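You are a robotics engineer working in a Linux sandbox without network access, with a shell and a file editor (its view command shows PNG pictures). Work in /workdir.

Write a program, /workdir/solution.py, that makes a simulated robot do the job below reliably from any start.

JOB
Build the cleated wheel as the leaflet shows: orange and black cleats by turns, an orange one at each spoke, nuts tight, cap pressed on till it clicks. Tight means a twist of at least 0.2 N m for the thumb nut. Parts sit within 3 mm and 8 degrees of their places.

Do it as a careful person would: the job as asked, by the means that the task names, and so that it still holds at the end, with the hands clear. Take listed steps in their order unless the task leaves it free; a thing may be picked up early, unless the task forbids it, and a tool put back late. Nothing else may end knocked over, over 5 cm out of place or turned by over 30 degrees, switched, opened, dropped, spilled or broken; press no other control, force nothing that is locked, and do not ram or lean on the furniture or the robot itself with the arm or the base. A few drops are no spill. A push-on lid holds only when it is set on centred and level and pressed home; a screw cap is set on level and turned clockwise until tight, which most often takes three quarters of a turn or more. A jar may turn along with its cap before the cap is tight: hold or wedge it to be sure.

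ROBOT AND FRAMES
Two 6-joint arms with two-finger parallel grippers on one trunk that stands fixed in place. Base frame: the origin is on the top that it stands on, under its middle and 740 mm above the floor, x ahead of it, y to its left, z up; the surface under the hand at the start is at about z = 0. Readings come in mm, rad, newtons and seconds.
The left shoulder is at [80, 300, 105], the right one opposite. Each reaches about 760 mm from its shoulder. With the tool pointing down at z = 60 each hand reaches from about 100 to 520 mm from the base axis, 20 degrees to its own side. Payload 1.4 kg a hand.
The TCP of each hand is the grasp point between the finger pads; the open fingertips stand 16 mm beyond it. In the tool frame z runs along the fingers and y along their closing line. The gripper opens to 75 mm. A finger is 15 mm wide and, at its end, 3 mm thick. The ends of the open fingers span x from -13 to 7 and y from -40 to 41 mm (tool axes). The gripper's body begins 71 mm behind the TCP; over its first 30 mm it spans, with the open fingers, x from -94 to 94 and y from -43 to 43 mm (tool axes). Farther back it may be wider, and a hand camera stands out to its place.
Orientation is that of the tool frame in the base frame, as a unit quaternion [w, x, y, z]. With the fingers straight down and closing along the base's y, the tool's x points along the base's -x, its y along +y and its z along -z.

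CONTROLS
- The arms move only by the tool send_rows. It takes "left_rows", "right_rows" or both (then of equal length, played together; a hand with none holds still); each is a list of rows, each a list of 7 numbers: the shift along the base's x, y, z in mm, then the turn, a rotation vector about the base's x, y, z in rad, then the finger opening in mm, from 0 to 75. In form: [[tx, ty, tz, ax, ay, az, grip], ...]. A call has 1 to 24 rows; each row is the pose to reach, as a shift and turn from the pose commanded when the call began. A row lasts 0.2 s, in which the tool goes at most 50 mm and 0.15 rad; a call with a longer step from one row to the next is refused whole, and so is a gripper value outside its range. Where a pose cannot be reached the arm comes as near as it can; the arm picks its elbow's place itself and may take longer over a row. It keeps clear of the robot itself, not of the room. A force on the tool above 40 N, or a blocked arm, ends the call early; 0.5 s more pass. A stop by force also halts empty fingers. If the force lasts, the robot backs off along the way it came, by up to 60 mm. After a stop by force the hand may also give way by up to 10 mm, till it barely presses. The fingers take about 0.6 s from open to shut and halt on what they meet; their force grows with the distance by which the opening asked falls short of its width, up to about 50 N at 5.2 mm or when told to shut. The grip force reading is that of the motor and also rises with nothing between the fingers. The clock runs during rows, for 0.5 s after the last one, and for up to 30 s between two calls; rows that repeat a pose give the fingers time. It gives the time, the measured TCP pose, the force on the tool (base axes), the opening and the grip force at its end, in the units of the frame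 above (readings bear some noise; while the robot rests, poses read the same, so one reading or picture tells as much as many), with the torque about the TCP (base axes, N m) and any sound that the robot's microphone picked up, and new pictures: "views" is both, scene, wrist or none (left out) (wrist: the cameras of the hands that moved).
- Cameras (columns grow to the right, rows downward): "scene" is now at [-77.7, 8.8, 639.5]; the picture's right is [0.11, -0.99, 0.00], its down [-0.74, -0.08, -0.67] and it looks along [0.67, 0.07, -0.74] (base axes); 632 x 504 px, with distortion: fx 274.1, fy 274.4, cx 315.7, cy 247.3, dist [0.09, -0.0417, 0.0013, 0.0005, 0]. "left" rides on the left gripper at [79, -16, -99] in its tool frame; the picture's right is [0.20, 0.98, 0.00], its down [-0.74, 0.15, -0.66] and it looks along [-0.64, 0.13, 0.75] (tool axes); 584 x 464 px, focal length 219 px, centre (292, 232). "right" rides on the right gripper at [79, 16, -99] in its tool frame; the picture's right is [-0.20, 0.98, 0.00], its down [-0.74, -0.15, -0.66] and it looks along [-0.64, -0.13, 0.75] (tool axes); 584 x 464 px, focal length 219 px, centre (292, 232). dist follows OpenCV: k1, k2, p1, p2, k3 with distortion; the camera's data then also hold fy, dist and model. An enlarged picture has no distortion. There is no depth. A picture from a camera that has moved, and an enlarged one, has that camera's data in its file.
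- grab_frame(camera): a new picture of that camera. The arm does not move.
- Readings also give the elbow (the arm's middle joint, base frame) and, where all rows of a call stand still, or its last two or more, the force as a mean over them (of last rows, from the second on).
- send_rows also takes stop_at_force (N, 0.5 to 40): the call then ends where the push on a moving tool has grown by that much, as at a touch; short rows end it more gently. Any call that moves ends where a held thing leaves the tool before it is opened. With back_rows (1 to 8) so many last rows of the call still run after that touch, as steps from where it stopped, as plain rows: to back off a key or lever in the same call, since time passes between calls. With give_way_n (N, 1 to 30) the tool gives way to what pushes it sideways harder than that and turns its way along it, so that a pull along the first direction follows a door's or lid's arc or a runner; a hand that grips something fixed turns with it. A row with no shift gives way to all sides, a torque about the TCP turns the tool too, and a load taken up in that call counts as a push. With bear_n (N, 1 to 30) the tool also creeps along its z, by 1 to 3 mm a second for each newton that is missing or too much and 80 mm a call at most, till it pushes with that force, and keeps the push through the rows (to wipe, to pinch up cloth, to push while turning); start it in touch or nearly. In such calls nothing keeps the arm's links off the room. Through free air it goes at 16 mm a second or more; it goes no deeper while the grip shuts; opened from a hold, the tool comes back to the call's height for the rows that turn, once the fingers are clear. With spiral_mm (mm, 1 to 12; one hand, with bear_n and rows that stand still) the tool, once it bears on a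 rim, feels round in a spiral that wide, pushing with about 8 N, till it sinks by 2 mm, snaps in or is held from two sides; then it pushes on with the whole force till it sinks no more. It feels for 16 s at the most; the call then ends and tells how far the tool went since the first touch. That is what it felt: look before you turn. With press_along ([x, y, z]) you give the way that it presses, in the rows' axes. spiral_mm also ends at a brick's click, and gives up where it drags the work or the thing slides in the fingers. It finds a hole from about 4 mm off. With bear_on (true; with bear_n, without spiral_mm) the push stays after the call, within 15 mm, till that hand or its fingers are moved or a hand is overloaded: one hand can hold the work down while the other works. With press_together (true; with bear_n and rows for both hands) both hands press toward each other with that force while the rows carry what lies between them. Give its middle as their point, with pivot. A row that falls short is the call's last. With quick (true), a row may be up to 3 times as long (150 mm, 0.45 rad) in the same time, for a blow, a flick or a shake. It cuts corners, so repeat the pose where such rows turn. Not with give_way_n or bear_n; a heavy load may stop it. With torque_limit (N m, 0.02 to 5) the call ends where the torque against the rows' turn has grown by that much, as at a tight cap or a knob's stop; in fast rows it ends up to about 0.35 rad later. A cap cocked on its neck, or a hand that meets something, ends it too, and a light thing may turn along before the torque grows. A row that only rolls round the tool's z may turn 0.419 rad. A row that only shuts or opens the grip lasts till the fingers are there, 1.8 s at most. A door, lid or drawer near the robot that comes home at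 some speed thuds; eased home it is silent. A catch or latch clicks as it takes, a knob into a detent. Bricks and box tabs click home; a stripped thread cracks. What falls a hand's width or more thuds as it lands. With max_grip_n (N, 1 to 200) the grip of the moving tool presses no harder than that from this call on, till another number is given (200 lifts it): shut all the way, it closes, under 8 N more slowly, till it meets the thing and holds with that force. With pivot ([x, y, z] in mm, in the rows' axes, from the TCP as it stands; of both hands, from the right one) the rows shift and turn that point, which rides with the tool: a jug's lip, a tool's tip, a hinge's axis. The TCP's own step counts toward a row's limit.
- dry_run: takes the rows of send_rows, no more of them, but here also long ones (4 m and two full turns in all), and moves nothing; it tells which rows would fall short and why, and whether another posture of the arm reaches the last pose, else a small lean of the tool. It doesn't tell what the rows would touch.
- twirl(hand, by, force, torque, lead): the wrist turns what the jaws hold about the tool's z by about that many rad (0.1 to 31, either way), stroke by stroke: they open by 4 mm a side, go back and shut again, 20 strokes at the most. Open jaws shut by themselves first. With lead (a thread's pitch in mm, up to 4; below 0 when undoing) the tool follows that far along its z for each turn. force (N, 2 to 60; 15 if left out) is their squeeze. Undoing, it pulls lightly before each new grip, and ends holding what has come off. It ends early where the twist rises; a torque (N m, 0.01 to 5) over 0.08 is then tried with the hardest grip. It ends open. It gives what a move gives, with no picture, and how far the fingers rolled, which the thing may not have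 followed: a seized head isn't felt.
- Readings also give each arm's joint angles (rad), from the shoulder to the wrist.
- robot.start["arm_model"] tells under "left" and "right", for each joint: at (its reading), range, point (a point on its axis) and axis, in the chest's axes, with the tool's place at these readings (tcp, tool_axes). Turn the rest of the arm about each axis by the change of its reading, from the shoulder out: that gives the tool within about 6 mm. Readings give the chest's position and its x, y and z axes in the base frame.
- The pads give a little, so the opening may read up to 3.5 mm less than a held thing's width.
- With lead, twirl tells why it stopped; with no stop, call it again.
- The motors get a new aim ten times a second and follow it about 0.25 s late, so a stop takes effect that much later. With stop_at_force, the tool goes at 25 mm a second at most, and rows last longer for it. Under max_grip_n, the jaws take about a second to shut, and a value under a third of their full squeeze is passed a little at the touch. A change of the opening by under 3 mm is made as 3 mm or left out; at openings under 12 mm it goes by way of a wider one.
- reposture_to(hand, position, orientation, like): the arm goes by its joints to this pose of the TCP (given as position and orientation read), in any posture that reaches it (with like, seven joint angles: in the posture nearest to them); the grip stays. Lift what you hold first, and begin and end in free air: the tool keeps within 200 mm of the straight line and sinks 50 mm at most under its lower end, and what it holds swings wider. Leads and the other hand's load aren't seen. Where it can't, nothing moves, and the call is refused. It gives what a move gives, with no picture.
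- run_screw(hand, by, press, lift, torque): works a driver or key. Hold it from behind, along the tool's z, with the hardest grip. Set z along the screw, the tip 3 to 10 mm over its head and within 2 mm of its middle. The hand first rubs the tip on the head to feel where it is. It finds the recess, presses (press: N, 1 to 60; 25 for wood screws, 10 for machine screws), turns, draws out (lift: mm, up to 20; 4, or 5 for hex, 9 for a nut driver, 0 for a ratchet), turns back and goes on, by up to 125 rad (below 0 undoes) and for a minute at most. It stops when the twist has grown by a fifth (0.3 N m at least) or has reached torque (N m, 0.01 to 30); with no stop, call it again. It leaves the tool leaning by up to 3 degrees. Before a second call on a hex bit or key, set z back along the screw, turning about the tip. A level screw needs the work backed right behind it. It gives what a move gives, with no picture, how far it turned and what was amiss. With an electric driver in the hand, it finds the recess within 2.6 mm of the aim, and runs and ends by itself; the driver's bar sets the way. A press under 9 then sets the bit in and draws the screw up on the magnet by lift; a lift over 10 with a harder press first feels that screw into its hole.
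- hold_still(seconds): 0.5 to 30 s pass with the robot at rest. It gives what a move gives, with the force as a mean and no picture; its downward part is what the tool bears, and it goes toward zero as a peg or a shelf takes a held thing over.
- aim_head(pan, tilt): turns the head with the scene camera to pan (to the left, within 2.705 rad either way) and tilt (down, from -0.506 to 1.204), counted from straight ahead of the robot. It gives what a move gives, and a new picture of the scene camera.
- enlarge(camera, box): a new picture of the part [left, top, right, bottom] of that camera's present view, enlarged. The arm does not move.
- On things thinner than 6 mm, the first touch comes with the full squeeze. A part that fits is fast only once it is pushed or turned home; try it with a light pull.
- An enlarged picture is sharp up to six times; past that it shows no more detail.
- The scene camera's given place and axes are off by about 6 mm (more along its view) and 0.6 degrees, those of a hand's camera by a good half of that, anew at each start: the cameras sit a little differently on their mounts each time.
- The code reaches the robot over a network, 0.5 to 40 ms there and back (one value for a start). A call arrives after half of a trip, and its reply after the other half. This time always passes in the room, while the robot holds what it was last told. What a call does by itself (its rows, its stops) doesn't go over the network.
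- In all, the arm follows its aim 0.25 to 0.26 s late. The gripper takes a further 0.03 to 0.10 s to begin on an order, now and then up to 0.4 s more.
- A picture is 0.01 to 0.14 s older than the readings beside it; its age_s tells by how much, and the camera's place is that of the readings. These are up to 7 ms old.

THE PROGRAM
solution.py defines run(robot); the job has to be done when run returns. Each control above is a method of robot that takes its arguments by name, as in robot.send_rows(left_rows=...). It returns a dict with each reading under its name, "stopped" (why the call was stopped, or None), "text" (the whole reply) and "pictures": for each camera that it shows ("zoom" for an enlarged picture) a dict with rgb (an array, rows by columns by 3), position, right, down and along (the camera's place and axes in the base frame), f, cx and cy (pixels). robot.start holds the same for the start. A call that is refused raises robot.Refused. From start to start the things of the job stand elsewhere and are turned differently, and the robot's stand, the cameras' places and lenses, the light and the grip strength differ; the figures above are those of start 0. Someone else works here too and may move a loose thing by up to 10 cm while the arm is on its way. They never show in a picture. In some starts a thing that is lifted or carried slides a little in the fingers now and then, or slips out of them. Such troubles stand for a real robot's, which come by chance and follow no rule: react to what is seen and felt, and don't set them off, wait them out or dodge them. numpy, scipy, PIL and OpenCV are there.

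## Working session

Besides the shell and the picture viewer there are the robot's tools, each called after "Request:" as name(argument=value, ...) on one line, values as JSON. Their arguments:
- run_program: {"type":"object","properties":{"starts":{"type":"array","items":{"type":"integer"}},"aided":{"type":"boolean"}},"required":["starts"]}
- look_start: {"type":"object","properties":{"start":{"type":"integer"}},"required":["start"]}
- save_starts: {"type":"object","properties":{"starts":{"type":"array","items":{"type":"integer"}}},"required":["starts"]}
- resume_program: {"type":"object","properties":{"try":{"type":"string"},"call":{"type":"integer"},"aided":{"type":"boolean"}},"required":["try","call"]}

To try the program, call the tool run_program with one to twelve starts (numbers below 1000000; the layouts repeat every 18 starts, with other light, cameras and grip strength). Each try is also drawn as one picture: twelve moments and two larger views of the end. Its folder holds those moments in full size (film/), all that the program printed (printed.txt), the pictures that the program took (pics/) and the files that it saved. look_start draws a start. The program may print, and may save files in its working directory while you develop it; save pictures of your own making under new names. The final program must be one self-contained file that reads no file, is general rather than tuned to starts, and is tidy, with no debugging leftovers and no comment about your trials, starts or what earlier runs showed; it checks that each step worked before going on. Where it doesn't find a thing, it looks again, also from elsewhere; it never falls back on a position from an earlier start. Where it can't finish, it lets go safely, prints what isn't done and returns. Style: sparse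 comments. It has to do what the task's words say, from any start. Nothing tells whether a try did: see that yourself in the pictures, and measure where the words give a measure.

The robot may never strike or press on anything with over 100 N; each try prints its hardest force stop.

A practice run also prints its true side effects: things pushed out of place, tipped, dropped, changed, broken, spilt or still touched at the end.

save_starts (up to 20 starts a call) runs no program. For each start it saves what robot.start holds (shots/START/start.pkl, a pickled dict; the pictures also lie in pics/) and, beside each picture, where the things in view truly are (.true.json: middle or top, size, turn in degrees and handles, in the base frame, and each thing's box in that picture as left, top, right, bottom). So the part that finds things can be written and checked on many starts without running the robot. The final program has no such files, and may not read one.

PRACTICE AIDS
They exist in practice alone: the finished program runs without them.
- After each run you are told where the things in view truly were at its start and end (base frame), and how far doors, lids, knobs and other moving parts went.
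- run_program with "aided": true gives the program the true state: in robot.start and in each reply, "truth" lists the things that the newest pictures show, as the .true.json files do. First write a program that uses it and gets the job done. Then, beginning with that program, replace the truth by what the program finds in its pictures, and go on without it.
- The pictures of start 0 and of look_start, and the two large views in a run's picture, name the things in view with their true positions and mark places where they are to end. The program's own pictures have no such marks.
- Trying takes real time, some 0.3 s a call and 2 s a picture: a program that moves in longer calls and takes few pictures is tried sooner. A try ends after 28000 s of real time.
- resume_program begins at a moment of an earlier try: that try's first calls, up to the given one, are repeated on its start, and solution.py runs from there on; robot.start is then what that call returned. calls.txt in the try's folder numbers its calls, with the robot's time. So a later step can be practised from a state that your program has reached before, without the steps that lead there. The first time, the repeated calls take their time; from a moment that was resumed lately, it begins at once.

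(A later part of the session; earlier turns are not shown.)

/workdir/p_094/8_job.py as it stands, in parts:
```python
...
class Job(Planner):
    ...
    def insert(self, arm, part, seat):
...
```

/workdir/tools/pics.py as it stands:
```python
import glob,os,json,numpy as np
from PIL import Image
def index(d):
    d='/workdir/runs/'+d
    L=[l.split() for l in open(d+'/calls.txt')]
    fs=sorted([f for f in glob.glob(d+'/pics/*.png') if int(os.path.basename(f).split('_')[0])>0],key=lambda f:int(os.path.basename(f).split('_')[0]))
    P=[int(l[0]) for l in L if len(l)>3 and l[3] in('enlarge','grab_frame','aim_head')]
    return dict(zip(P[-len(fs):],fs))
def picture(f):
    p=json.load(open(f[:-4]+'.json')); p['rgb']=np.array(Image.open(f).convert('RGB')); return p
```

Request:
run_program(starts=[412,413,414,415,416,417,418,419,420,421,422,423])

```text
start 412: the program ran to its end; ended at 1141 s after 1146 calls; force stops 1, the hardest at 40 N; side effects: none; picture: runs/095_start412/film.png
truly, at the start (base frame, mm): wheel drum middle [274.0, 223.0, 23.0], turned -103.0 degrees; tall cleat middle [236.0, -192.0, 27.0], turned -90.0 degrees; low cleat middle [236.0, -292.0, 27.0], turned -90.0 degrees; tall cleat middle [236.0, -242.0, 27.0], turned -90.0 degrees; low cleat middle [236.0, -342.0, 27.0], turned -90.0 degrees; tall cleat middle [286.0, -192.0, 27.0], turned -90.0 degrees; low cleat middle [286.0, -292.0, 27.0], turned -90.0 degrees; tall cleat middle [286.0, -242.0, 27.0], turned -90.0 degrees; low cleat middle [286.0, -342.0, 27.0], turned -90.0 degrees; tall cleat middle [336.0, -192.0, 27.0], turned -90.0 degrees; low cleat middle [336.0, -292.0, 27.0], turned -90.0 degrees; tall cleat middle [336.0, -242.0, 27.0],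 turned -90.0 degrees; low cleat middle [336.0, -342.0, 27.0], turned -90.0 degrees; clamp plate middle [254.0, 463.0, 8.0], turned -80.0 degrees; flanged bearing middle [309.0, 340.0, 11.0], turned -96.0 degrees; thumb nut middle [282.0, -443.0, 13.0], turned -106.0 degrees
truly, at the end (base frame, mm): wheel drum middle [275.0, -76.0, 58.0], turned -90.0 degrees; tall cleat middle [314.0, -8.0, 58.0], turned 60.0 degrees; low cleat middle [210.0, -114.0, 58.0], turned -150.0 degrees; tall cleat middle [197.0, -75.0, 58.0], turned -180.0 degrees; low cleat middle [209.0, -38.0, 58.0], turned 150.0 degrees; tall cleat middle [236.0, -144.0, 58.0], turned -120.0 degrees; low cleat middle [275.0, -1.0, 58.0], turned 93.0 degrees; tall cleat middle [236.0, -8.0, 58.0], turned 120.0 degrees; low cleat middle [275.0, -151.0, 58.0], turned -90.0 degrees; tall cleat middle [353.0, -76.0, 58.0], turned 0.0 degrees; low cleat middle [340.0, -38.0, 58.0], turned 28.0 degrees; clamp plate middle [275.0, -76.0, 89.0], turned 150.0 degrees; flanged bearing middle [275.0, -75.0, 96.0], turned 158.0 degrees; thumb nut middle [299.0, -33.0, 98.0], turned 145.0 degrees; thumb nut middle [299.0, -117.0, 98.0], turned 143.0 degrees; thumb nut middle [227.0, -75.0, 98.0], turned 13.0 degrees
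The wheel is built.

start 413: the program ran to its end; ended at 1322 s after 1369 calls; force stops 0; side effects: none; picture: runs/095_start413/film.png
truly, at the start (base frame, mm): wheel drum middle [203.0, 227.0, 23.0], turned -98.0 degrees; tall cleat middle [318.0, -182.0, 27.0], turned -98.0 degrees; low cleat middle [303.0, -281.0, 27.0], turned -98.0 degrees; tall cleat middle [310.0, -232.0, 27.0], turned -98.0 degrees; low cleat middle [296.0, -331.0, 27.0], turned -98.0 degrees; tall cleat middle [367.0, -190.0, 27.0], turned -98.0 degrees; low cleat middle [353.0, -289.0, 27.0], turned -98.0 degrees; tall cleat middle [360.0, -239.0, 27.0], turned -98.0 degrees; low cleat middle [345.0, -338.0, 27.0], turned -98.0 degrees; tall cleat middle [417.0, -197.0, 27.0], turned -98.0 degrees; low cleat middle [402.0, -296.0, 27.0], turned -98.0 degrees; tall cleat middle [409.0, -247.0, 27.0], turned -98.0 degrees; low cleat middle [395.0, -345.0, 27.0], turned -98.0 degrees; clamp plate middle [215.0, 481.0, 8.0], turned -138.0 degrees; flanged bearing middle [369.0, 386.0, 11.0], turned -128.0 degrees; thumb nut middle [154.0, -303.0, 13.0], turned -91.0 degrees
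truly, at the end (base frame, mm): wheel drum middle [275.0, -75.0, 58.0], turned 150.0 degrees; tall cleat middle [353.0, -74.0, 58.0], turned 0.0 degrees; low cleat middle [209.0, -112.0, 58.0], turned -150.0 degrees; tall cleat middle [314.0, -143.0, 58.0], turned -60.0 degrees; low cleat middle [275.0, -150.0, 58.0], turned -90.0 degrees; tall cleat middle [236.0, -143.0, 58.0], turned -117.0 degrees; low cleat middle [340.0, -112.0, 58.0], turned -30.0 degrees; tall cleat middle [196.0, -75.0, 58.0], turned -180.0 degrees; low cleat middle [275.0, 0.0, 58.0], turned 88.0 degrees; tall cleat middle [235.0, -7.0, 58.0], turned 120.0 degrees; low cleat middle [209.0, -37.0, 58.0], turned 150.0 degrees; tall cleat middle [314.0, -7.0, 58.0], turned 60.0 degrees; low cleat middle [340.0, -37.0, 58.0], turned 31.0 degrees; clamp plate middle [275.0, -75.0, 89.0], turned 30.0 degrees; flanged bearing middle [275.0, -75.0, 96.0], turned -159.0 degrees; thumb nut middle [299.0, -117.0, 98.0], turned -122.0 degrees
The wheel is built.

start 414: the program ran to its end; ended at 1081 s after 1118 calls; force stops 0; side effects: none; picture: runs/095_start414/film.png
truly, at the start (base frame, mm): wheel drum middle [252.0, 250.0, 23.0], turned -95.0 degrees; tall cleat middle [355.0, -171.0, 27.0], turned -82.0 degrees; low cleat middle [368.0, -270.0, 27.0], turned -82.0 degrees; tall cleat middle [361.0, -220.0, 27.0], turned -82.0 degrees; low cleat middle [374.0, -319.0, 27.0], turned -82.0 degrees; tall cleat middle [404.0, -164.0, 27.0], turned -82.0 degrees; low cleat middle [417.0, -263.0, 27.0], turned -82.0 degrees; tall cleat middle [411.0, -213.0, 27.0], turned -82.0 degrees; low cleat middle [424.0, -313.0, 27.0], turned -82.0 degrees; tall cleat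 middle [454.0, -157.0, 27.0], turned -82.0 degrees; low cleat middle [467.0, -256.0, 27.0], turned -82.0 degrees; tall cleat middle [460.0, -207.0, 27.0], turned -82.0 degrees; low cleat middle [474.0, -306.0, 27.0], turned -82.0 degrees; clamp plate middle [292.0, 446.0, 8.0], turned -114.0 degrees; flanged bearing middle [470.0, 240.0, 11.0], turned -83.0 degrees; thumb nut middle [261.0, -339.0, 13.0], turned -65.0 degrees
truly, at the end (base frame, mm): wheel drum middle [274.0, -75.0, 58.0], turned -90.0 degrees; tall cleat middle [313.0, -143.0, 58.0], turned -61.0 degrees; low cleat middle [274.0, -150.0, 58.0], turned -89.0 degrees; tall cleat middle [353.0, -74.0, 58.0], turned 0.0 degrees; low cleat middle [339.0, -37.0, 58.0], turned 29.0 degrees; tall cleat middle [313.0, -7.0, 58.0], turned 61.0 degrees; low cleat middle [339.0, -112.0, 58.0], turned -31.0 degrees; tall cleat middle [235.0, -7.0, 58.0], turned 120.0 degrees; low cleat middle [275.0, 1.0, 58.0], turned 88.0 degrees; tall cleat middle [236.0, -143.0, 58.0], turned -120.0 degrees; low cleat middle [209.0, -37.0, 58.0], turned 150.0 degrees; tall cleat middle [196.0, -74.0, 58.0], turned 180.0 degrees; low cleat middle [209.0, -113.0, 58.0], turned -150.0 degrees; clamp plate middle [275.0, -76.0, 89.0], turned 150.0 degrees; flanged bearing middle [275.0, -75.0, 96.0], turned -133.0 degrees; thumb nut middle [299.0, -117.0, 98.0], turned -134.0 degrees
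The wheel is built.

start 415: the program ran to its end; ended at 1232 s after 1210 calls; force stops 0; side effects: none; picture: runs/095_start415/film.png
truly, at the start (base frame, mm): wheel drum middle [271.0, 209.0, 23.0], turned -109.0 degrees; tall cleat middle [258.0, -215.0, 27.0], turned -72.0 degrees; low cleat middle [290.0, -310.0, 27.0], turned -72.0 degrees; tall cleat middle [274.0, -263.0, 27.0], turned -72.0 degrees; low cleat middle [305.0, -358.0, 27.0], turned -72.0 degrees; tall cleat middle [306.0, -200.0, 27.0], turned -72.0 degrees; low cleat middle [337.0, -295.0, 27.0], turned -72.0 degrees; tall cleat middle [321.0, -247.0, 27.0], turned -72.0 degrees; low cleat middle [353.0, -342.0, 27.0], turned -72.0 degrees; tall cleat middle [353.0, -184.0, 27.0], turned -72.0 degrees; low cleat middle [385.0, -279.0, 27.0], turned -72.0 degrees; tall cleat middle [369.0, -232.0, 27.0], turned -72.0 degrees; low cleat middle [400.0, -327.0, 27.0], turned -72.0 degrees; clamp plate middle [242.0, 463.0, 8.0], turned -130.0 degrees; flanged bearing middle [413.0, 319.0, 11.0], turned -72.0 degrees; thumb nut middle [319.0, -419.0, 13.0], turned -87.0 degrees
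truly, at the end (base frame, mm): wheel drum middle [275.0, -75.0, 58.0], turned -90.0 degrees; tall cleat middle [354.0, -75.0, 58.0], turned 0.0 degrees; low cleat middle [340.0, -38.0, 58.0], turned 28.0 degrees; tall cleat middle [315.0, -8.0, 58.0], turned 60.0 degrees; low cleat middle [211.0, -38.0, 58.0], turned 147.0 degrees; tall cleat middle [314.0, -143.0, 58.0], turned -60.0 degrees; low cleat middle [210.0, -113.0, 58.0], turned -152.0 degrees; tall cleat middle [236.0, -143.0, 58.0], turned -120.0 degrees; low cleat middle [340.0, -113.0, 58.0], turned -30.0 degrees; tall cleat middle [236.0, -7.0, 58.0], turned 120.0 degrees; low cleat middle [275.0, -150.0, 58.0], turned -90.0 degrees; tall cleat middle [197.0, -75.0, 58.0], turned 180.0 degrees; low cleat middle [276.0, 0.0, 58.0], turned 90.0 degrees; clamp plate middle [276.0, -75.0, 89.0], turned 150.0 degrees; flanged bearing middle [275.0, -75.0, 96.0], turned -138.0 degrees; thumb nut middle [299.0, -33.0, 98.0], turned 95.0 degrees
The wheel is built.

start 416: the program ran to its end; ended at 1181 s after 1174 calls; force stops 0; side effects: none; picture: runs/095_start416/film.png
truly, at the start (base frame, mm): wheel drum middle [235.0, 202.0, 23.0], turned -102.0 degrees; tall cleat middle [243.0, -193.0, 27.0], turned -85.0 degrees; low cleat middle [251.0, -292.0, 27.0], turned -85.0 degrees; tall cleat middle [247.0, -243.0, 27.0], turned -85.0 degrees; low cleat middle [255.0, -342.0, 27.0], turned -85.0 degrees; tall cleat middle [293.0, -189.0, 27.0], turned -85.0 degrees; low cleat middle [301.0, -288.0, 27.0], turned -85.0 degrees; tall cleat middle [297.0, -239.0, 27.0], turned -85.0 degrees; low cleat middle [305.0, -338.0, 27.0], turned -85.0 degrees; tall cleat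 middle [343.0, -185.0, 27.0], turned -85.0 degrees; low cleat middle [351.0, -284.0, 27.0], turned -85.0 degrees; tall cleat middle [347.0, -235.0, 27.0], turned -85.0 degrees; low cleat middle [355.0, -334.0, 27.0], turned -85.0 degrees; clamp plate middle [286.0, 397.0, 8.0], turned -84.0 degrees; flanged bearing middle [488.0, 246.0, 11.0], turned -71.0 degrees; thumb nut middle [162.0, -315.0, 13.0], turned -87.0 degrees
truly, at the end (base frame, mm): wheel drum middle [275.0, -75.0, 58.0], turned -90.0 degrees; tall cleat middle [236.0, -7.0, 58.0], turned 117.0 degrees; low cleat middle [210.0, -38.0, 58.0], turned 153.0 degrees; tall cleat middle [314.0, -7.0, 58.0], turned 60.0 degrees; low cleat middle [275.0, 0.0, 58.0], turned 89.0 degrees; tall cleat middle [197.0, -74.0, 58.0], turned 177.0 degrees; low cleat middle [274.0, -150.0, 58.0], turned -92.0 degrees; tall cleat middle [235.0, -143.0, 58.0], turned -121.0 degrees; low cleat middle [340.0, -37.0, 58.0], turned 29.0 degrees; tall cleat middle [314.0, -143.0, 58.0], turned -60.0 degrees; low cleat middle [210.0, -112.0, 58.0], turned -150.0 degrees; tall cleat middle [353.0, -75.0, 58.0], turned -1.0 degrees; low cleat middle [340.0, -113.0, 58.0], turned -30.0 degrees; clamp plate middle [274.0, -75.0, 89.0], turned 150.0 degrees; flanged bearing middle [275.0, -75.0, 96.0], turned -160.0 degrees; thumb nut middle [299.0, -33.0, 98.0], turned -4.0 degrees
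The wheel is built.

start 417: the program ran to its end; ended at 1095 s after 1079 calls; force stops 0; side effects: none; picture: runs/095_start417/film.png
truly, at the start (base frame, mm): wheel drum middle [228.0, 226.0, 23.0], turned -44.0 degrees; tall cleat middle [331.0, -220.0, 27.0], turned -80.0 degrees; low cleat middle [348.0, -319.0, 27.0], turned -80.0 degrees; tall cleat middle [339.0, -270.0, 27.0], turned -80.0 degrees; low cleat middle [357.0, -368.0, 27.0], turned -80.0 degrees; tall cleat middle [380.0, -212.0, 27.0], turned -80.0 degrees; low cleat middle [397.0, -310.0, 27.0], turned -80.0 degrees; tall cleat middle [389.0, -261.0, 27.0], turned -80.0 degrees; low cleat middle [406.0, -360.0, 27.0], turned -80.0 degrees; tall cleat middle [429.0, -203.0, 27.0], turned -80.0 degrees; low cleat middle [447.0, -302.0, 27.0], turned -80.0 degrees; tall cleat middle [438.0, -252.0, 27.0], turned -80.0 degrees; low cleat middle [455.0, -351.0, 27.0], turned -80.0 degrees; clamp plate middle [377.0, 447.0, 8.0], turned -82.0 degrees; flanged bearing middle [425.0, 301.0, 11.0], turned -76.0 degrees; thumb nut middle [147.0, -456.0, 13.0], turned -104.0 degrees
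truly, at the end (base frame, mm): wheel drum middle [275.0, -76.0, 58.0], turned -90.0 degrees; tall cleat middle [313.0, -143.0, 58.0], turned -61.0 degrees; low cleat middle [210.0, -38.0, 58.0], turned 149.0 degrees; tall cleat middle [353.0, -76.0, 58.0], turned 0.0 degrees; low cleat middle [339.0, -113.0, 58.0], turned -30.0 degrees; tall cleat middle [236.0, -8.0, 58.0], turned 117.0 degrees; low cleat middle [209.0, -113.0, 58.0], turned -149.0 degrees; tall cleat middle [314.0, -8.0, 58.0], turned 58.0 degrees; low cleat middle [275.0, 0.0, 58.0], turned 92.0 degrees; tall cleat middle [196.0, -75.0, 58.0], turned 180.0 degrees; low cleat middle [275.0, -151.0, 58.0], turned -89.0 degrees; tall cleat middle [235.0, -143.0, 58.0], turned -120.0 degrees; low cleat middle [340.0, -38.0, 58.0], turned 29.0 degrees; clamp plate middle [275.0, -75.0, 89.0], turned 150.0 degrees; flanged bearing middle [275.0, -75.0, 96.0], turned -144.0 degrees; thumb nut middle [299.0, -117.0, 98.0], turned -172.0 degrees
The wheel is built.

start 418: the program ran to its end; ended at 1270 s after 1204 calls; force stops 0; side effects: none; picture: runs/095_start418/film.png
truly, at the start (base frame, mm): wheel drum middle [221.0, 220.0, 23.0], turned -67.0 degrees; tall cleat middle [275.0, -174.0, 27.0], turned -90.0 degrees; low cleat middle [276.0, -274.0, 27.0], turned -90.0 degrees; tall cleat middle [275.0, -224.0, 27.0], turned -90.0 degrees; low cleat middle [276.0, -324.0, 27.0], turned -90.0 degrees; tall cleat middle [325.0, -174.0, 27.0], turned -90.0 degrees; low cleat middle [326.0, -274.0, 27.0], turned -90.0 degrees; tall cleat middle [325.0, -224.0, 27.0], turned -90.0 degrees; low cleat middle [326.0, -324.0, 27.0], turned -90.0 degrees; tall cleat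 middle [375.0, -174.0, 27.0], turned -90.0 degrees; low cleat middle [376.0, -274.0, 27.0], turned -90.0 degrees; tall cleat middle [375.0, -224.0, 27.0], turned -90.0 degrees; low cleat middle [376.0, -324.0, 27.0], turned -90.0 degrees; clamp plate middle [389.0, 468.0, 8.0], turned -85.0 degrees; flanged bearing middle [261.0, 370.0, 11.0], turned -98.0 degrees; thumb nut middle [302.0, -457.0, 13.0], turned -59.0 degrees
truly, at the end (base frame, mm): wheel drum middle [275.0, -75.0, 58.0], turned 150.0 degrees; tall cleat middle [197.0, -75.0, 58.0], turned 179.0 degrees; low cleat middle [210.0, -112.0, 58.0], turned -150.0 degrees; tall cleat middle [353.0, -75.0, 58.0], turned 2.0 degrees; low cleat middle [275.0, 0.0, 58.0], turned 90.0 degrees; tall cleat middle [313.0, -144.0, 58.0], turned -60.0 degrees; low cleat middle [210.0, -37.0, 58.0], turned 150.0 degrees; tall cleat middle [237.0, -7.0, 58.0], turned 120.0 degrees; low cleat middle [341.0, -38.0, 58.0], turned 29.0 degrees; tall cleat middle [235.0, -143.0, 58.0], turned -120.0 degrees; low cleat middle [340.0, -113.0, 58.0], turned -29.0 degrees; tall cleat middle [315.0, -7.0, 58.0], turned 61.0 degrees; low cleat middle [274.0, -151.0, 58.0], turned -91.0 degrees; clamp plate middle [275.0, -76.0, 89.0], turned -90.0 degrees; flanged bearing middle [275.0, -75.0, 96.0], turned -100.0 degrees; thumb nut middle [299.0, -33.0, 98.0], turned -176.0 degrees
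The wheel is built.

start 419: the program ran to its end; ended at 1138 s after 1189 calls; force stops 0; side effects: none; picture: runs/095_start419/film.png
truly, at the start (base frame, mm): wheel drum middle [120.0, -107.0, 23.0], turned -15.0 degrees; tall cleat middle [413.0, -284.0, 27.0], turned -62.0 degrees; low cleat middle [460.0, -372.0, 27.0], turned -62.0 degrees; tall cleat middle [436.0, -328.0, 27.0], turned -62.0 degrees; low cleat middle [484.0, -416.0, 27.0], turned -62.0 degrees; tall cleat middle [457.0, -260.0, 27.0], turned -62.0 degrees; low cleat middle [504.0, -348.0, 27.0], turned -62.0 degrees; tall cleat middle [480.0, -304.0, 27.0], turned -62.0 degrees; low cleat middle [528.0, -392.0, 27.0], turned -62.0 degrees; tall cleat middle [501.0, -237.0, 27.0], turned -62.0 degrees; low cleat middle [548.0, -325.0, 27.0], turned -62.0 degrees; tall cleat middle [524.0, -281.0, 27.0], turned -62.0 degrees; low cleat middle [572.0, -369.0, 27.0], turned -62.0 degrees; clamp plate middle [-72.0, 185.0, 8.0], turned -53.0 degrees; flanged bearing middle [45.0, 103.0, 11.0], turned -65.0 degrees; thumb nut middle [546.0, -497.0, 13.0], turned -46.0 degrees
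truly, at the end (base frame, mm): wheel drum middle [318.0, -212.0, 58.0], turned -45.0 degrees; tall cleat middle [297.0, -137.0, 58.0], turned 105.0 degrees; low cleat middle [265.0, -159.0, 58.0], turned 135.0 degrees; tall cleat middle [338.0, -288.0, 58.0], turned -75.0 degrees; low cleat middle [370.0, -265.0, 58.0], turned -45.0 degrees; tall cleat middle [393.0, -233.0, 58.0], turned -16.0 degrees; low cleat middle [390.0, -193.0, 58.0], turned 14.0 degrees; tall cleat middle [373.0, -158.0, 58.0], turned 41.0 degrees; low cleat middle [337.0, -140.0, 58.0], turned 74.0 degrees; tall cleat middle [242.0, -192.0, 58.0], turned 165.0 degrees; low cleat middle [245.0, -231.0, 58.0], turned -165.0 degrees; tall cleat middle [262.0, -268.0, 58.0], turned -135.0 degrees; low cleat middle [298.0, -285.0, 58.0], turned -105.0 degrees; clamp plate middle [318.0, -213.0, 89.0], turned 75.0 degrees; flanged bearing middle [318.0, -212.0, 96.0], turned -70.0 degrees; thumb nut middle [284.0, -246.0, 98.0], turned -44.0 degrees
The wheel is built.

start 420: the program ran to its end; ended at 1302 s after 1256 calls; force stops 0; side effects: none; picture: runs/095_start420/film.png
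truly, at the start (base frame, mm): wheel drum middle [285.0, 212.0, 23.0], turned -89.0 degrees; tall cleat middle [228.0, -182.0, 27.0], turned -97.0 degrees; low cleat middle [217.0, -281.0, 27.0], turned -97.0 degrees; tall cleat middle [222.0, -231.0, 27.0], turned -97.0 degrees; low cleat middle [211.0, -331.0, 27.0], turned -97.0 degrees; tall cleat middle [278.0, -188.0, 27.0], turned -97.0 degrees; low cleat middle [266.0, -287.0, 27.0], turned -97.0 degrees; tall cleat middle [272.0, -237.0, 27.0], turned -97.0 degrees; low cleat middle [260.0, -337.0, 27.0], turned -97.0 degrees; tall cleat middle [328.0, -193.0, 27.0], turned -97.0 degrees; low cleat middle [316.0, -293.0, 27.0], turned -97.0 degrees; tall cleat middle [322.0, -243.0, 27.0], turned -97.0 degrees; low cleat middle [310.0, -342.0, 27.0], turned -97.0 degrees; clamp plate middle [225.0, 431.0, 8.0], turned -141.0 degrees; flanged bearing middle [416.0, 301.0, 11.0], turned -115.0 degrees; thumb nut middle [336.0, -429.0, 13.0], turned -93.0 degrees
truly, at the end (base frame, mm): wheel drum middle [275.0, -76.0, 58.0], turned -90.0 degrees; tall cleat middle [354.0, -76.0, 58.0], turned -1.0 degrees; low cleat middle [275.0, -151.0, 58.0], turned -90.0 degrees; tall cleat middle [236.0, -144.0, 58.0], turned -120.0 degrees; low cleat middle [210.0, -38.0, 58.0], turned 148.0 degrees; tall cleat middle [197.0, -76.0, 58.0], turned 180.0 degrees; tall cleat middle [314.0, -143.0, 58.0], turned -60.0 degrees; low cleat middle [340.0, -38.0, 58.0], turned 30.0 degrees; tall cleat middle [314.0, -8.0, 58.0], turned 60.0 degrees; low cleat middle [211.0, -113.0, 58.0], turned -150.0 degrees; tall cleat middle [236.0, -8.0, 58.0], turned 119.0 degrees; low cleat middle [275.0, 0.0, 58.0], turned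 90.0 degrees; clamp plate middle [276.0, -75.0, 89.0], turned 150.0 degrees; flanged bearing middle [275.0, -75.0, 96.0], turned -151.0 degrees; thumb nut middle [227.0, -75.0, 98.0], turned -77.0 degrees; thumb nut middle [299.0, -117.0, 98.0], turned -38.0 degrees
The wheel is built.

start 421: the program ran to its end; ended at 1094 s after 1087 calls; force stops 0; side effects: none; picture: runs/095_start421/film.png
truly, at the start (base frame, mm): wheel drum middle [236.0, 235.0, 23.0], turned -90.0 degrees; tall cleat middle [157.0, -214.0, 27.0], turned -75.0 degrees; low cleat middle [184.0, -310.0, 27.0], turned -75.0 degrees; tall cleat middle [171.0, -262.0, 27.0], turned -75.0 degrees; low cleat middle [197.0, -358.0, 27.0], turned -75.0 degrees; tall cleat middle [206.0, -200.0, 27.0], turned -75.0 degrees; low cleat middle [232.0, -297.0, 27.0], turned -75.0 degrees; tall cleat middle [219.0, -249.0, 27.0], turned -75.0 degrees; low cleat middle [245.0, -345.0, 27.0], turned -75.0 degrees; tall cleat middle [254.0, -187.0, 27.0], turned -75.0 degrees; low cleat middle [280.0, -284.0, 27.0], turned -75.0 degrees; tall cleat middle [267.0, -235.0, 27.0], turned -75.0 degrees; low cleat middle [294.0, -332.0, 27.0], turned -75.0 degrees; clamp plate middle [319.0, 447.0, 8.0], turned -125.0 degrees; flanged bearing middle [470.0, 357.0, 11.0], turned -97.0 degrees; thumb nut middle [402.0, -359.0, 13.0], turned -128.0 degrees
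truly, at the end (base frame, mm): wheel drum middle [274.0, -75.0, 58.0], turned -90.0 degrees; tall cleat middle [196.0, -75.0, 58.0], turned 180.0 degrees; low cleat middle [274.0, -150.0, 58.0], turned -90.0 degrees; tall cleat middle [353.0, -75.0, 58.0], turned -2.0 degrees; low cleat middle [275.0, 1.0, 58.0], turned 89.0 degrees; tall cleat middle [235.0, -7.0, 58.0], turned 120.0 degrees; low cleat middle [339.0, -112.0, 58.0], turned -32.0 degrees; tall cleat middle [235.0, -143.0, 58.0], turned -119.0 degrees; low cleat middle [340.0, -37.0, 58.0], turned 30.0 degrees; tall cleat middle [314.0, -143.0, 58.0], turned -61.0 degrees; low cleat middle [209.0, -112.0, 58.0], turned -150.0 degrees; tall cleat middle [314.0, -7.0, 58.0], turned 60.0 degrees; low cleat middle [209.0, -37.0, 58.0], turned 150.0 degrees; clamp plate middle [275.0, -75.0, 89.0], turned 150.0 degrees; flanged bearing middle [275.0, -75.0, 96.0], turned -158.0 degrees; thumb nut middle [227.0, -75.0, 98.0], turned -100.0 degrees
The wheel is built.

start 422: the program ran to its end; ended at 1146 s after 1185 calls; force stops 0; side effects: none; picture: runs/095_start422/film.png
truly, at the start (base frame, mm): wheel drum middle [223.0, 218.0, 23.0], turned -88.0 degrees; tall cleat middle [205.0, -206.0, 27.0], turned -89.0 degrees; low cleat middle [206.0, -306.0, 27.0], turned -89.0 degrees; tall cleat middle [205.0, -256.0, 27.0], turned -89.0 degrees; low cleat middle [206.0, -356.0, 27.0], turned -89.0 degrees; tall cleat middle [255.0, -206.0, 27.0], turned -89.0 degrees; low cleat middle [256.0, -306.0, 27.0], turned -89.0 degrees; tall cleat middle [255.0, -256.0, 27.0], turned -89.0 degrees; low cleat middle [256.0, -356.0, 27.0], turned -89.0 degrees; tall cleat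 middle [305.0, -205.0, 27.0], turned -89.0 degrees; low cleat middle [306.0, -305.0, 27.0], turned -89.0 degrees; tall cleat middle [305.0, -255.0, 27.0], turned -89.0 degrees; low cleat middle [306.0, -355.0, 27.0], turned -89.0 degrees; clamp plate middle [389.0, 438.0, 8.0], turned -83.0 degrees; flanged bearing middle [448.0, 328.0, 11.0], turned -118.0 degrees; thumb nut middle [385.0, -366.0, 13.0], turned -56.0 degrees
truly, at the end (base frame, mm): wheel drum middle [275.0, -75.0, 58.0], turned 150.0 degrees; tall cleat middle [237.0, -143.0, 58.0], turned -119.0 degrees; low cleat middle [210.0, -38.0, 58.0], turned 150.0 degrees; tall cleat middle [197.0, -75.0, 58.0], turned -180.0 degrees; low cleat middle [275.0, 0.0, 58.0], turned 90.0 degrees; tall cleat middle [353.0, -74.0, 58.0], turned 1.0 degrees; low cleat middle [210.0, -113.0, 58.0], turned -151.0 degrees; tall cleat middle [314.0, -7.0, 58.0], turned 60.0 degrees; low cleat middle [340.0, -37.0, 58.0], turned 31.0 degrees; tall cleat middle [315.0, -143.0, 58.0], turned -60.0 degrees; low cleat middle [341.0, -112.0, 58.0], turned -30.0 degrees; tall cleat middle [236.0, -7.0, 58.0], turned 118.0 degrees; low cleat middle [276.0, -150.0, 58.0], turned -90.0 degrees; clamp plate middle [275.0, -76.0, 89.0], turned 150.0 degrees; flanged bearing middle [275.0, -75.0, 96.0], turned 144.0 degrees; thumb nut middle [299.0, -117.0, 98.0], turned -18.0 degrees
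The wheel is built.

start 423: the program ran to its end; ended at 1515 s after 1418 calls; force stops 0; side effects: none; picture: runs/095_start423/film.png
truly, at the start (base frame, mm): wheel drum middle [182.0, -127.0, 23.0], turned -108.0 degrees; tall cleat middle [147.0, -453.0, 27.0], turned -81.0 degrees; low cleat middle [162.0, -552.0, 27.0], turned -81.0 degrees; tall cleat middle [154.0, -503.0, 27.0], turned -81.0 degrees; low cleat middle [170.0, -601.0, 27.0], turned -81.0 degrees; tall cleat middle [196.0, -446.0, 27.0], turned -81.0 degrees; low cleat middle [211.0, -544.0, 27.0], turned -81.0 degrees; low cleat middle [219.0, -594.0, 27.0], turned -81.0 degrees; tall cleat middle [245.0, -438.0, 27.0], turned -81.0 degrees; low cleat middle [261.0, -537.0, 27.0], turned -81.0 degrees; tall cleat middle [253.0, -487.0, 27.0], turned -81.0 degrees; low cleat middle [268.0, -586.0, 27.0], turned -81.0 degrees; clamp plate middle [217.0, 96.0, 8.0], turned -145.0 degrees; flanged bearing middle [426.0, 27.0, 11.0], turned -102.0 degrees; thumb nut middle [90.0, -549.0, 13.0], turned -91.0 degrees; thumb nut middle [376.0, -546.0, 13.0], turned -62.0 degrees
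truly, at the end (base frame, mm): wheel drum middle [225.0, -324.0, 58.0], turned -90.0 degrees; tall cleat middle [186.0, -257.0, 58.0], turned 120.0 degrees; low cleat middle [225.0, -400.0, 58.0], turned -90.0 degrees; tall cleat middle [303.0, -325.0, 58.0], turned 1.0 degrees; low cleat middle [291.0, -287.0, 58.0], turned 30.0 degrees; tall cleat middle [186.0, -393.0, 58.0], turned -120.0 degrees; low cleat middle [226.0, -249.0, 58.0], turned 89.0 degrees; tall cleat middle [265.0, -257.0, 58.0], turned 60.0 degrees; low cleat middle [290.0, -363.0, 58.0], turned -30.0 degrees; tall cleat middle [147.0, -324.0, 58.0], turned 180.0 degrees; low cleat middle [160.0, -362.0, 58.0], turned -150.0 degrees; tall cleat middle [264.0, -393.0, 58.0], turned -61.0 degrees; low cleat middle [160.0, -287.0, 58.0], turned 150.0 degrees; clamp plate middle [225.0, -325.0, 89.0], turned -90.0 degrees; flanged bearing middle [225.0, -325.0, 96.0], turned -107.0 degrees; thumb nut middle [249.0, -283.0, 98.0], turned -16.0 degrees
The wheel is built.
```

```bash
cd /workdir && for r in runs/095_*; do echo ${r: -3} reposture: $(grep reposture $r/calls.txt | awk '{printf "%s ",$1}') frames: $(grep grab_frame $r/calls.txt | awk '$1>80{printf "%s ",$1}'); done; python3 - <<'E'
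import sys,glob; sys.path.insert(0,'tools')
from pics import index
import cv2,numpy as np
ims=[]
for r in sorted(glob.glob('runs/09[45]_*')):
    ix=index(r[5:]); k=sorted(ix)[-3]
    im=cv2.resize(cv2.imread(ix[k]),(250,198),interpolation=cv2.INTER_AREA); cv2.putText(im,r[-3:],(3,14),0,0.5,(0,255,255),1); ims.append(im)
cv2.imwrite('tmp/a.png',np.vstack([np.hstack(ims[k:k+6]) for k in range(0,24,6)]))
rows=[]
for r in('095_start412','095_start420'):
    ix=index(r); ks=sorted(ix)
    def blue(f):
        im=cv2.imread(f).astype(int); return ((im[...,0]>im[...,1]+25)&(im[...,0]>im[...,2]+45)).mean()
    n=next(i for i,k in enumerate(ks) if k>500 and blue(ix[k])>0.12)
    rows.append(np.hstack([cv2.resize(cv2.imread(ix[ks[i]]),(480,382),interpolation=cv2.INTER_AREA) for i in(n-3,n-1,-3)]))
cv2.imwrite('tmp/b.png',np.vstack(rows))
E
```

```text
412 reposture: 1088 frames:
413 reposture: 691 1006 1010 frames: 697 1015
414 reposture: frames:
415 reposture: 376 frames: 382
416 reposture: frames:
417 reposture: frames:
418 reposture: 972 frames: 612 978
419 reposture: 1040 frames:
420 reposture: 466 frames: 472
421 reposture: frames:
422 reposture: frames:
423 reposture: 372 765 788 815 frames: 377 771 794 822 1130
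```

View /workdir/tmp/a.png

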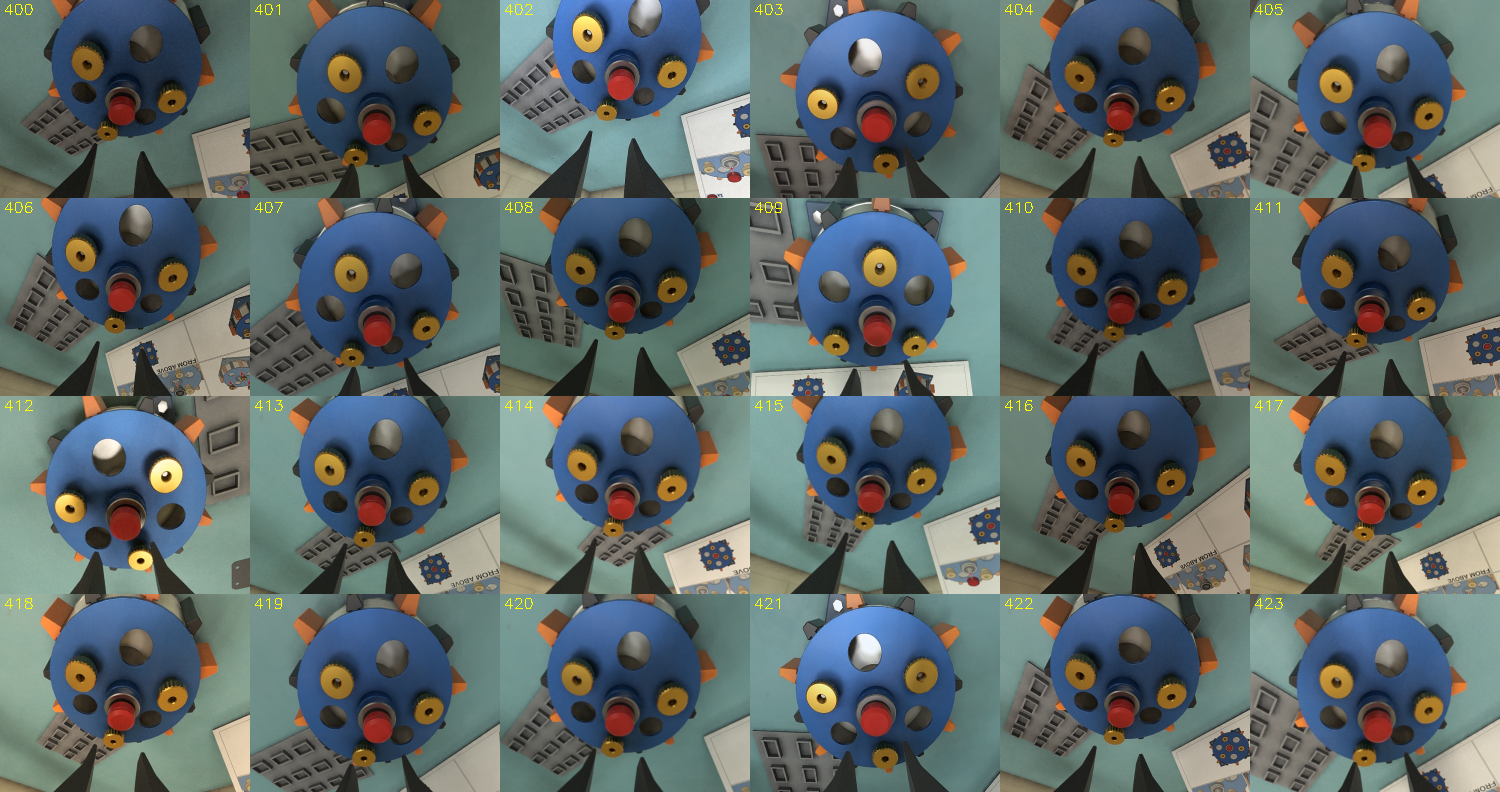

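View /workdir/tmp/b.png

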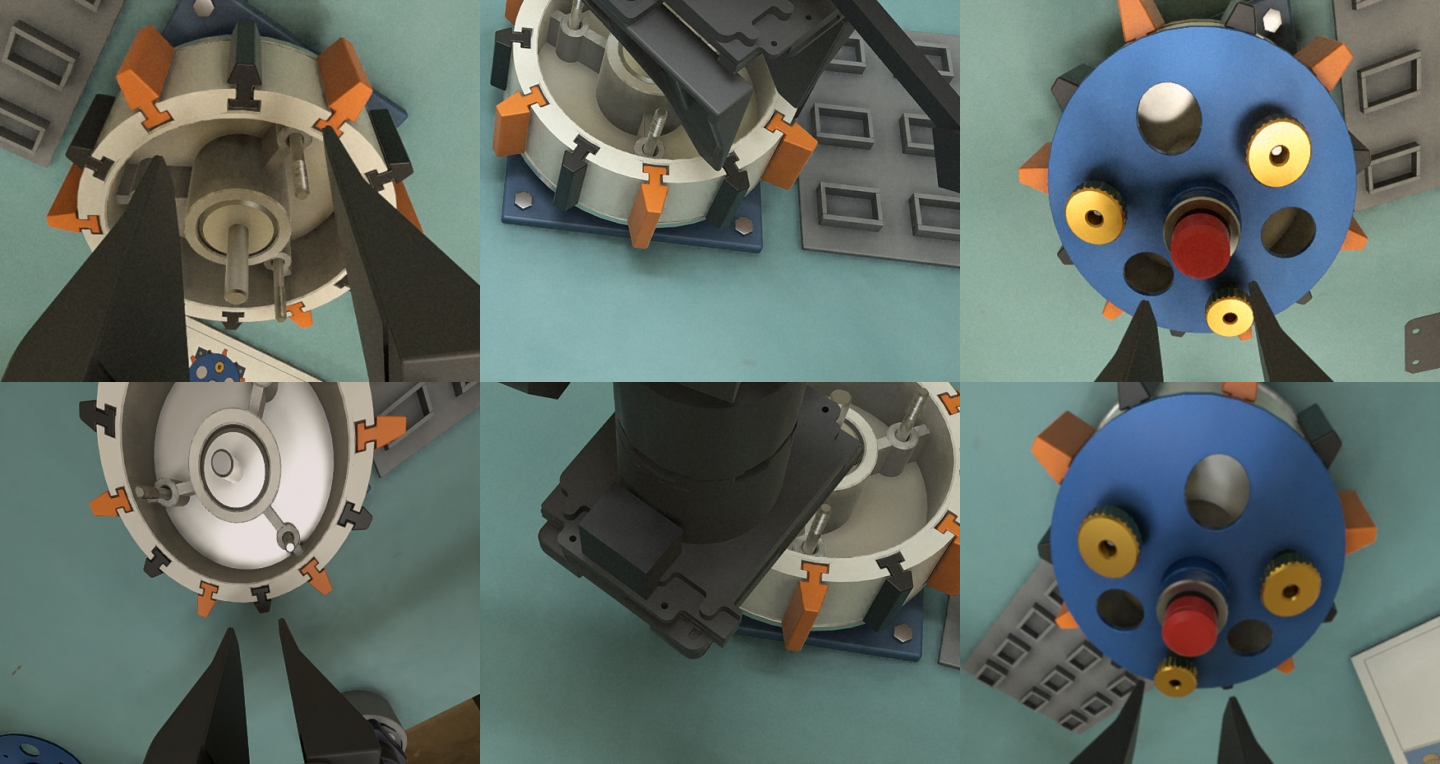

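```bash
cd /workdir && python3 - <<'E'
import sys,glob; sys.path.insert(0,'tools')
from pics import index
import cv2,numpy as np
ims=[]
def add(r,ix,k):
    im=cv2.resize(cv2.imread(ix[k]),(220,174),interpolation=cv2.INTER_AREA); cv2.putText(im,f'{r[-3:]} {k}',(3,14),0,0.5,(0,255,255),1); ims.append(im)
for r in sorted(glob.glob('runs/09[45]_*')):
    ix=index(r[5:]); L=[l.split() for l in open(r+'/calls.txt')]
    for i,l in enumerate(L):
        g=[int(m[0]) for m in L[i:i+9] if m[3]=='grab_frame']
        if l[3]=='reposture_to' and g: add(r,ix,[k for k in sorted(ix) if k>g[0]][2])
ix=index('095_start412'); ks=sorted(ix)
add('412',ix,[k for k in ks if k<1088][-1]); add('412',ix,[k for k in ks if k>1088][1])
ims+=[ims[0]*0]*(-len(ims)%6)
cv2.imwrite('tmp/a.png',np.vstack([np.hstack(ims[k:k+6]) for k in range(0,len(ims),6)]))
E
cmp solution.py safe_094.py && python3 -m py_compile solution.py && echo same-and-compiles; grep -n -E "^import|^from|open\(|print\(|truth|pickle|  # " solution.py | cut -c1-150
```

```text
same-and-compiles
6:import contextlib
7:import functools
8:import itertools
10:import cv2
11:import numpy as np
12:from numpy.linalg import inv, norm, solve
13:from scipy import ndimage
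14:from scipy.optimize import linear_sum_assignment
15:from scipy.spatial.transform import Rotation
461:    s.lies(turn(Y, 1.72))  # let go like this, one that was upside down topples onto its side
825:BEND = np.array([0, 7, 5, 7, 3, 0]) / 1000  # by which a level link hangs lower than its joint reads
1396:GUARD = 20.0  # the robot keeps its arms about this far apart
1639:FLEX = 0.45  # mm by which the readings overstate the travel, per newton
1640:TIGHT = 0.24  # N m, with the wrist's own friction
1976:                # It stands on the rim, which tells its height and so its depth in the picture.
2045:            arm.mishaps.append(arm.joints())  # so that a further press comes from another side
2177:        print('The wheel is built.')
2180:        print(f'Gave up: {trouble}. Not done:', ', '.join(left_over))
```

View /workdir/tmp/a.png

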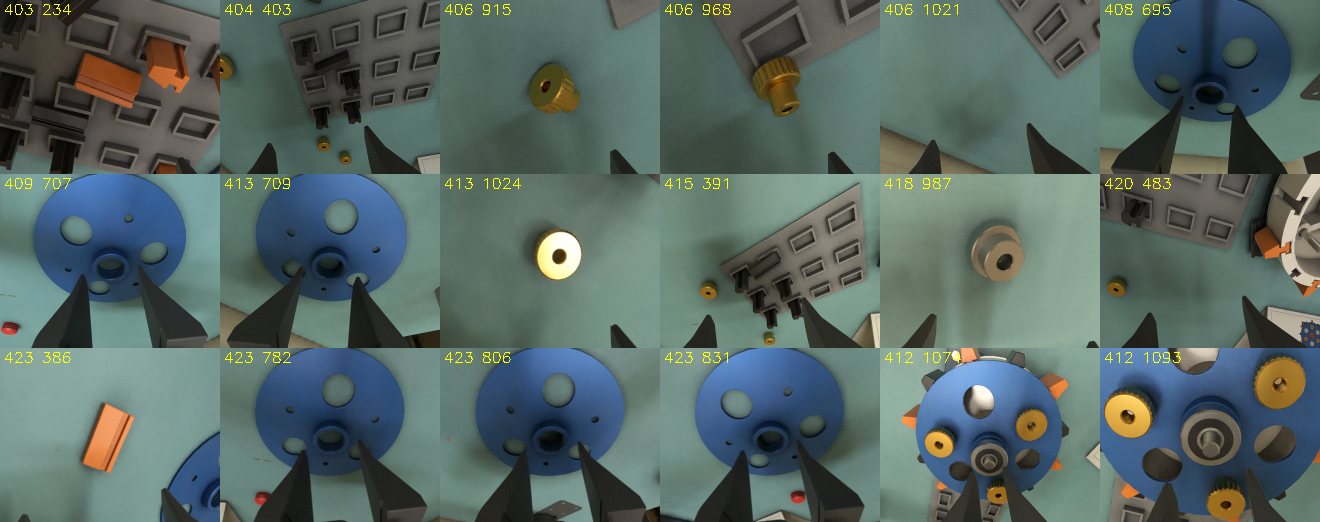

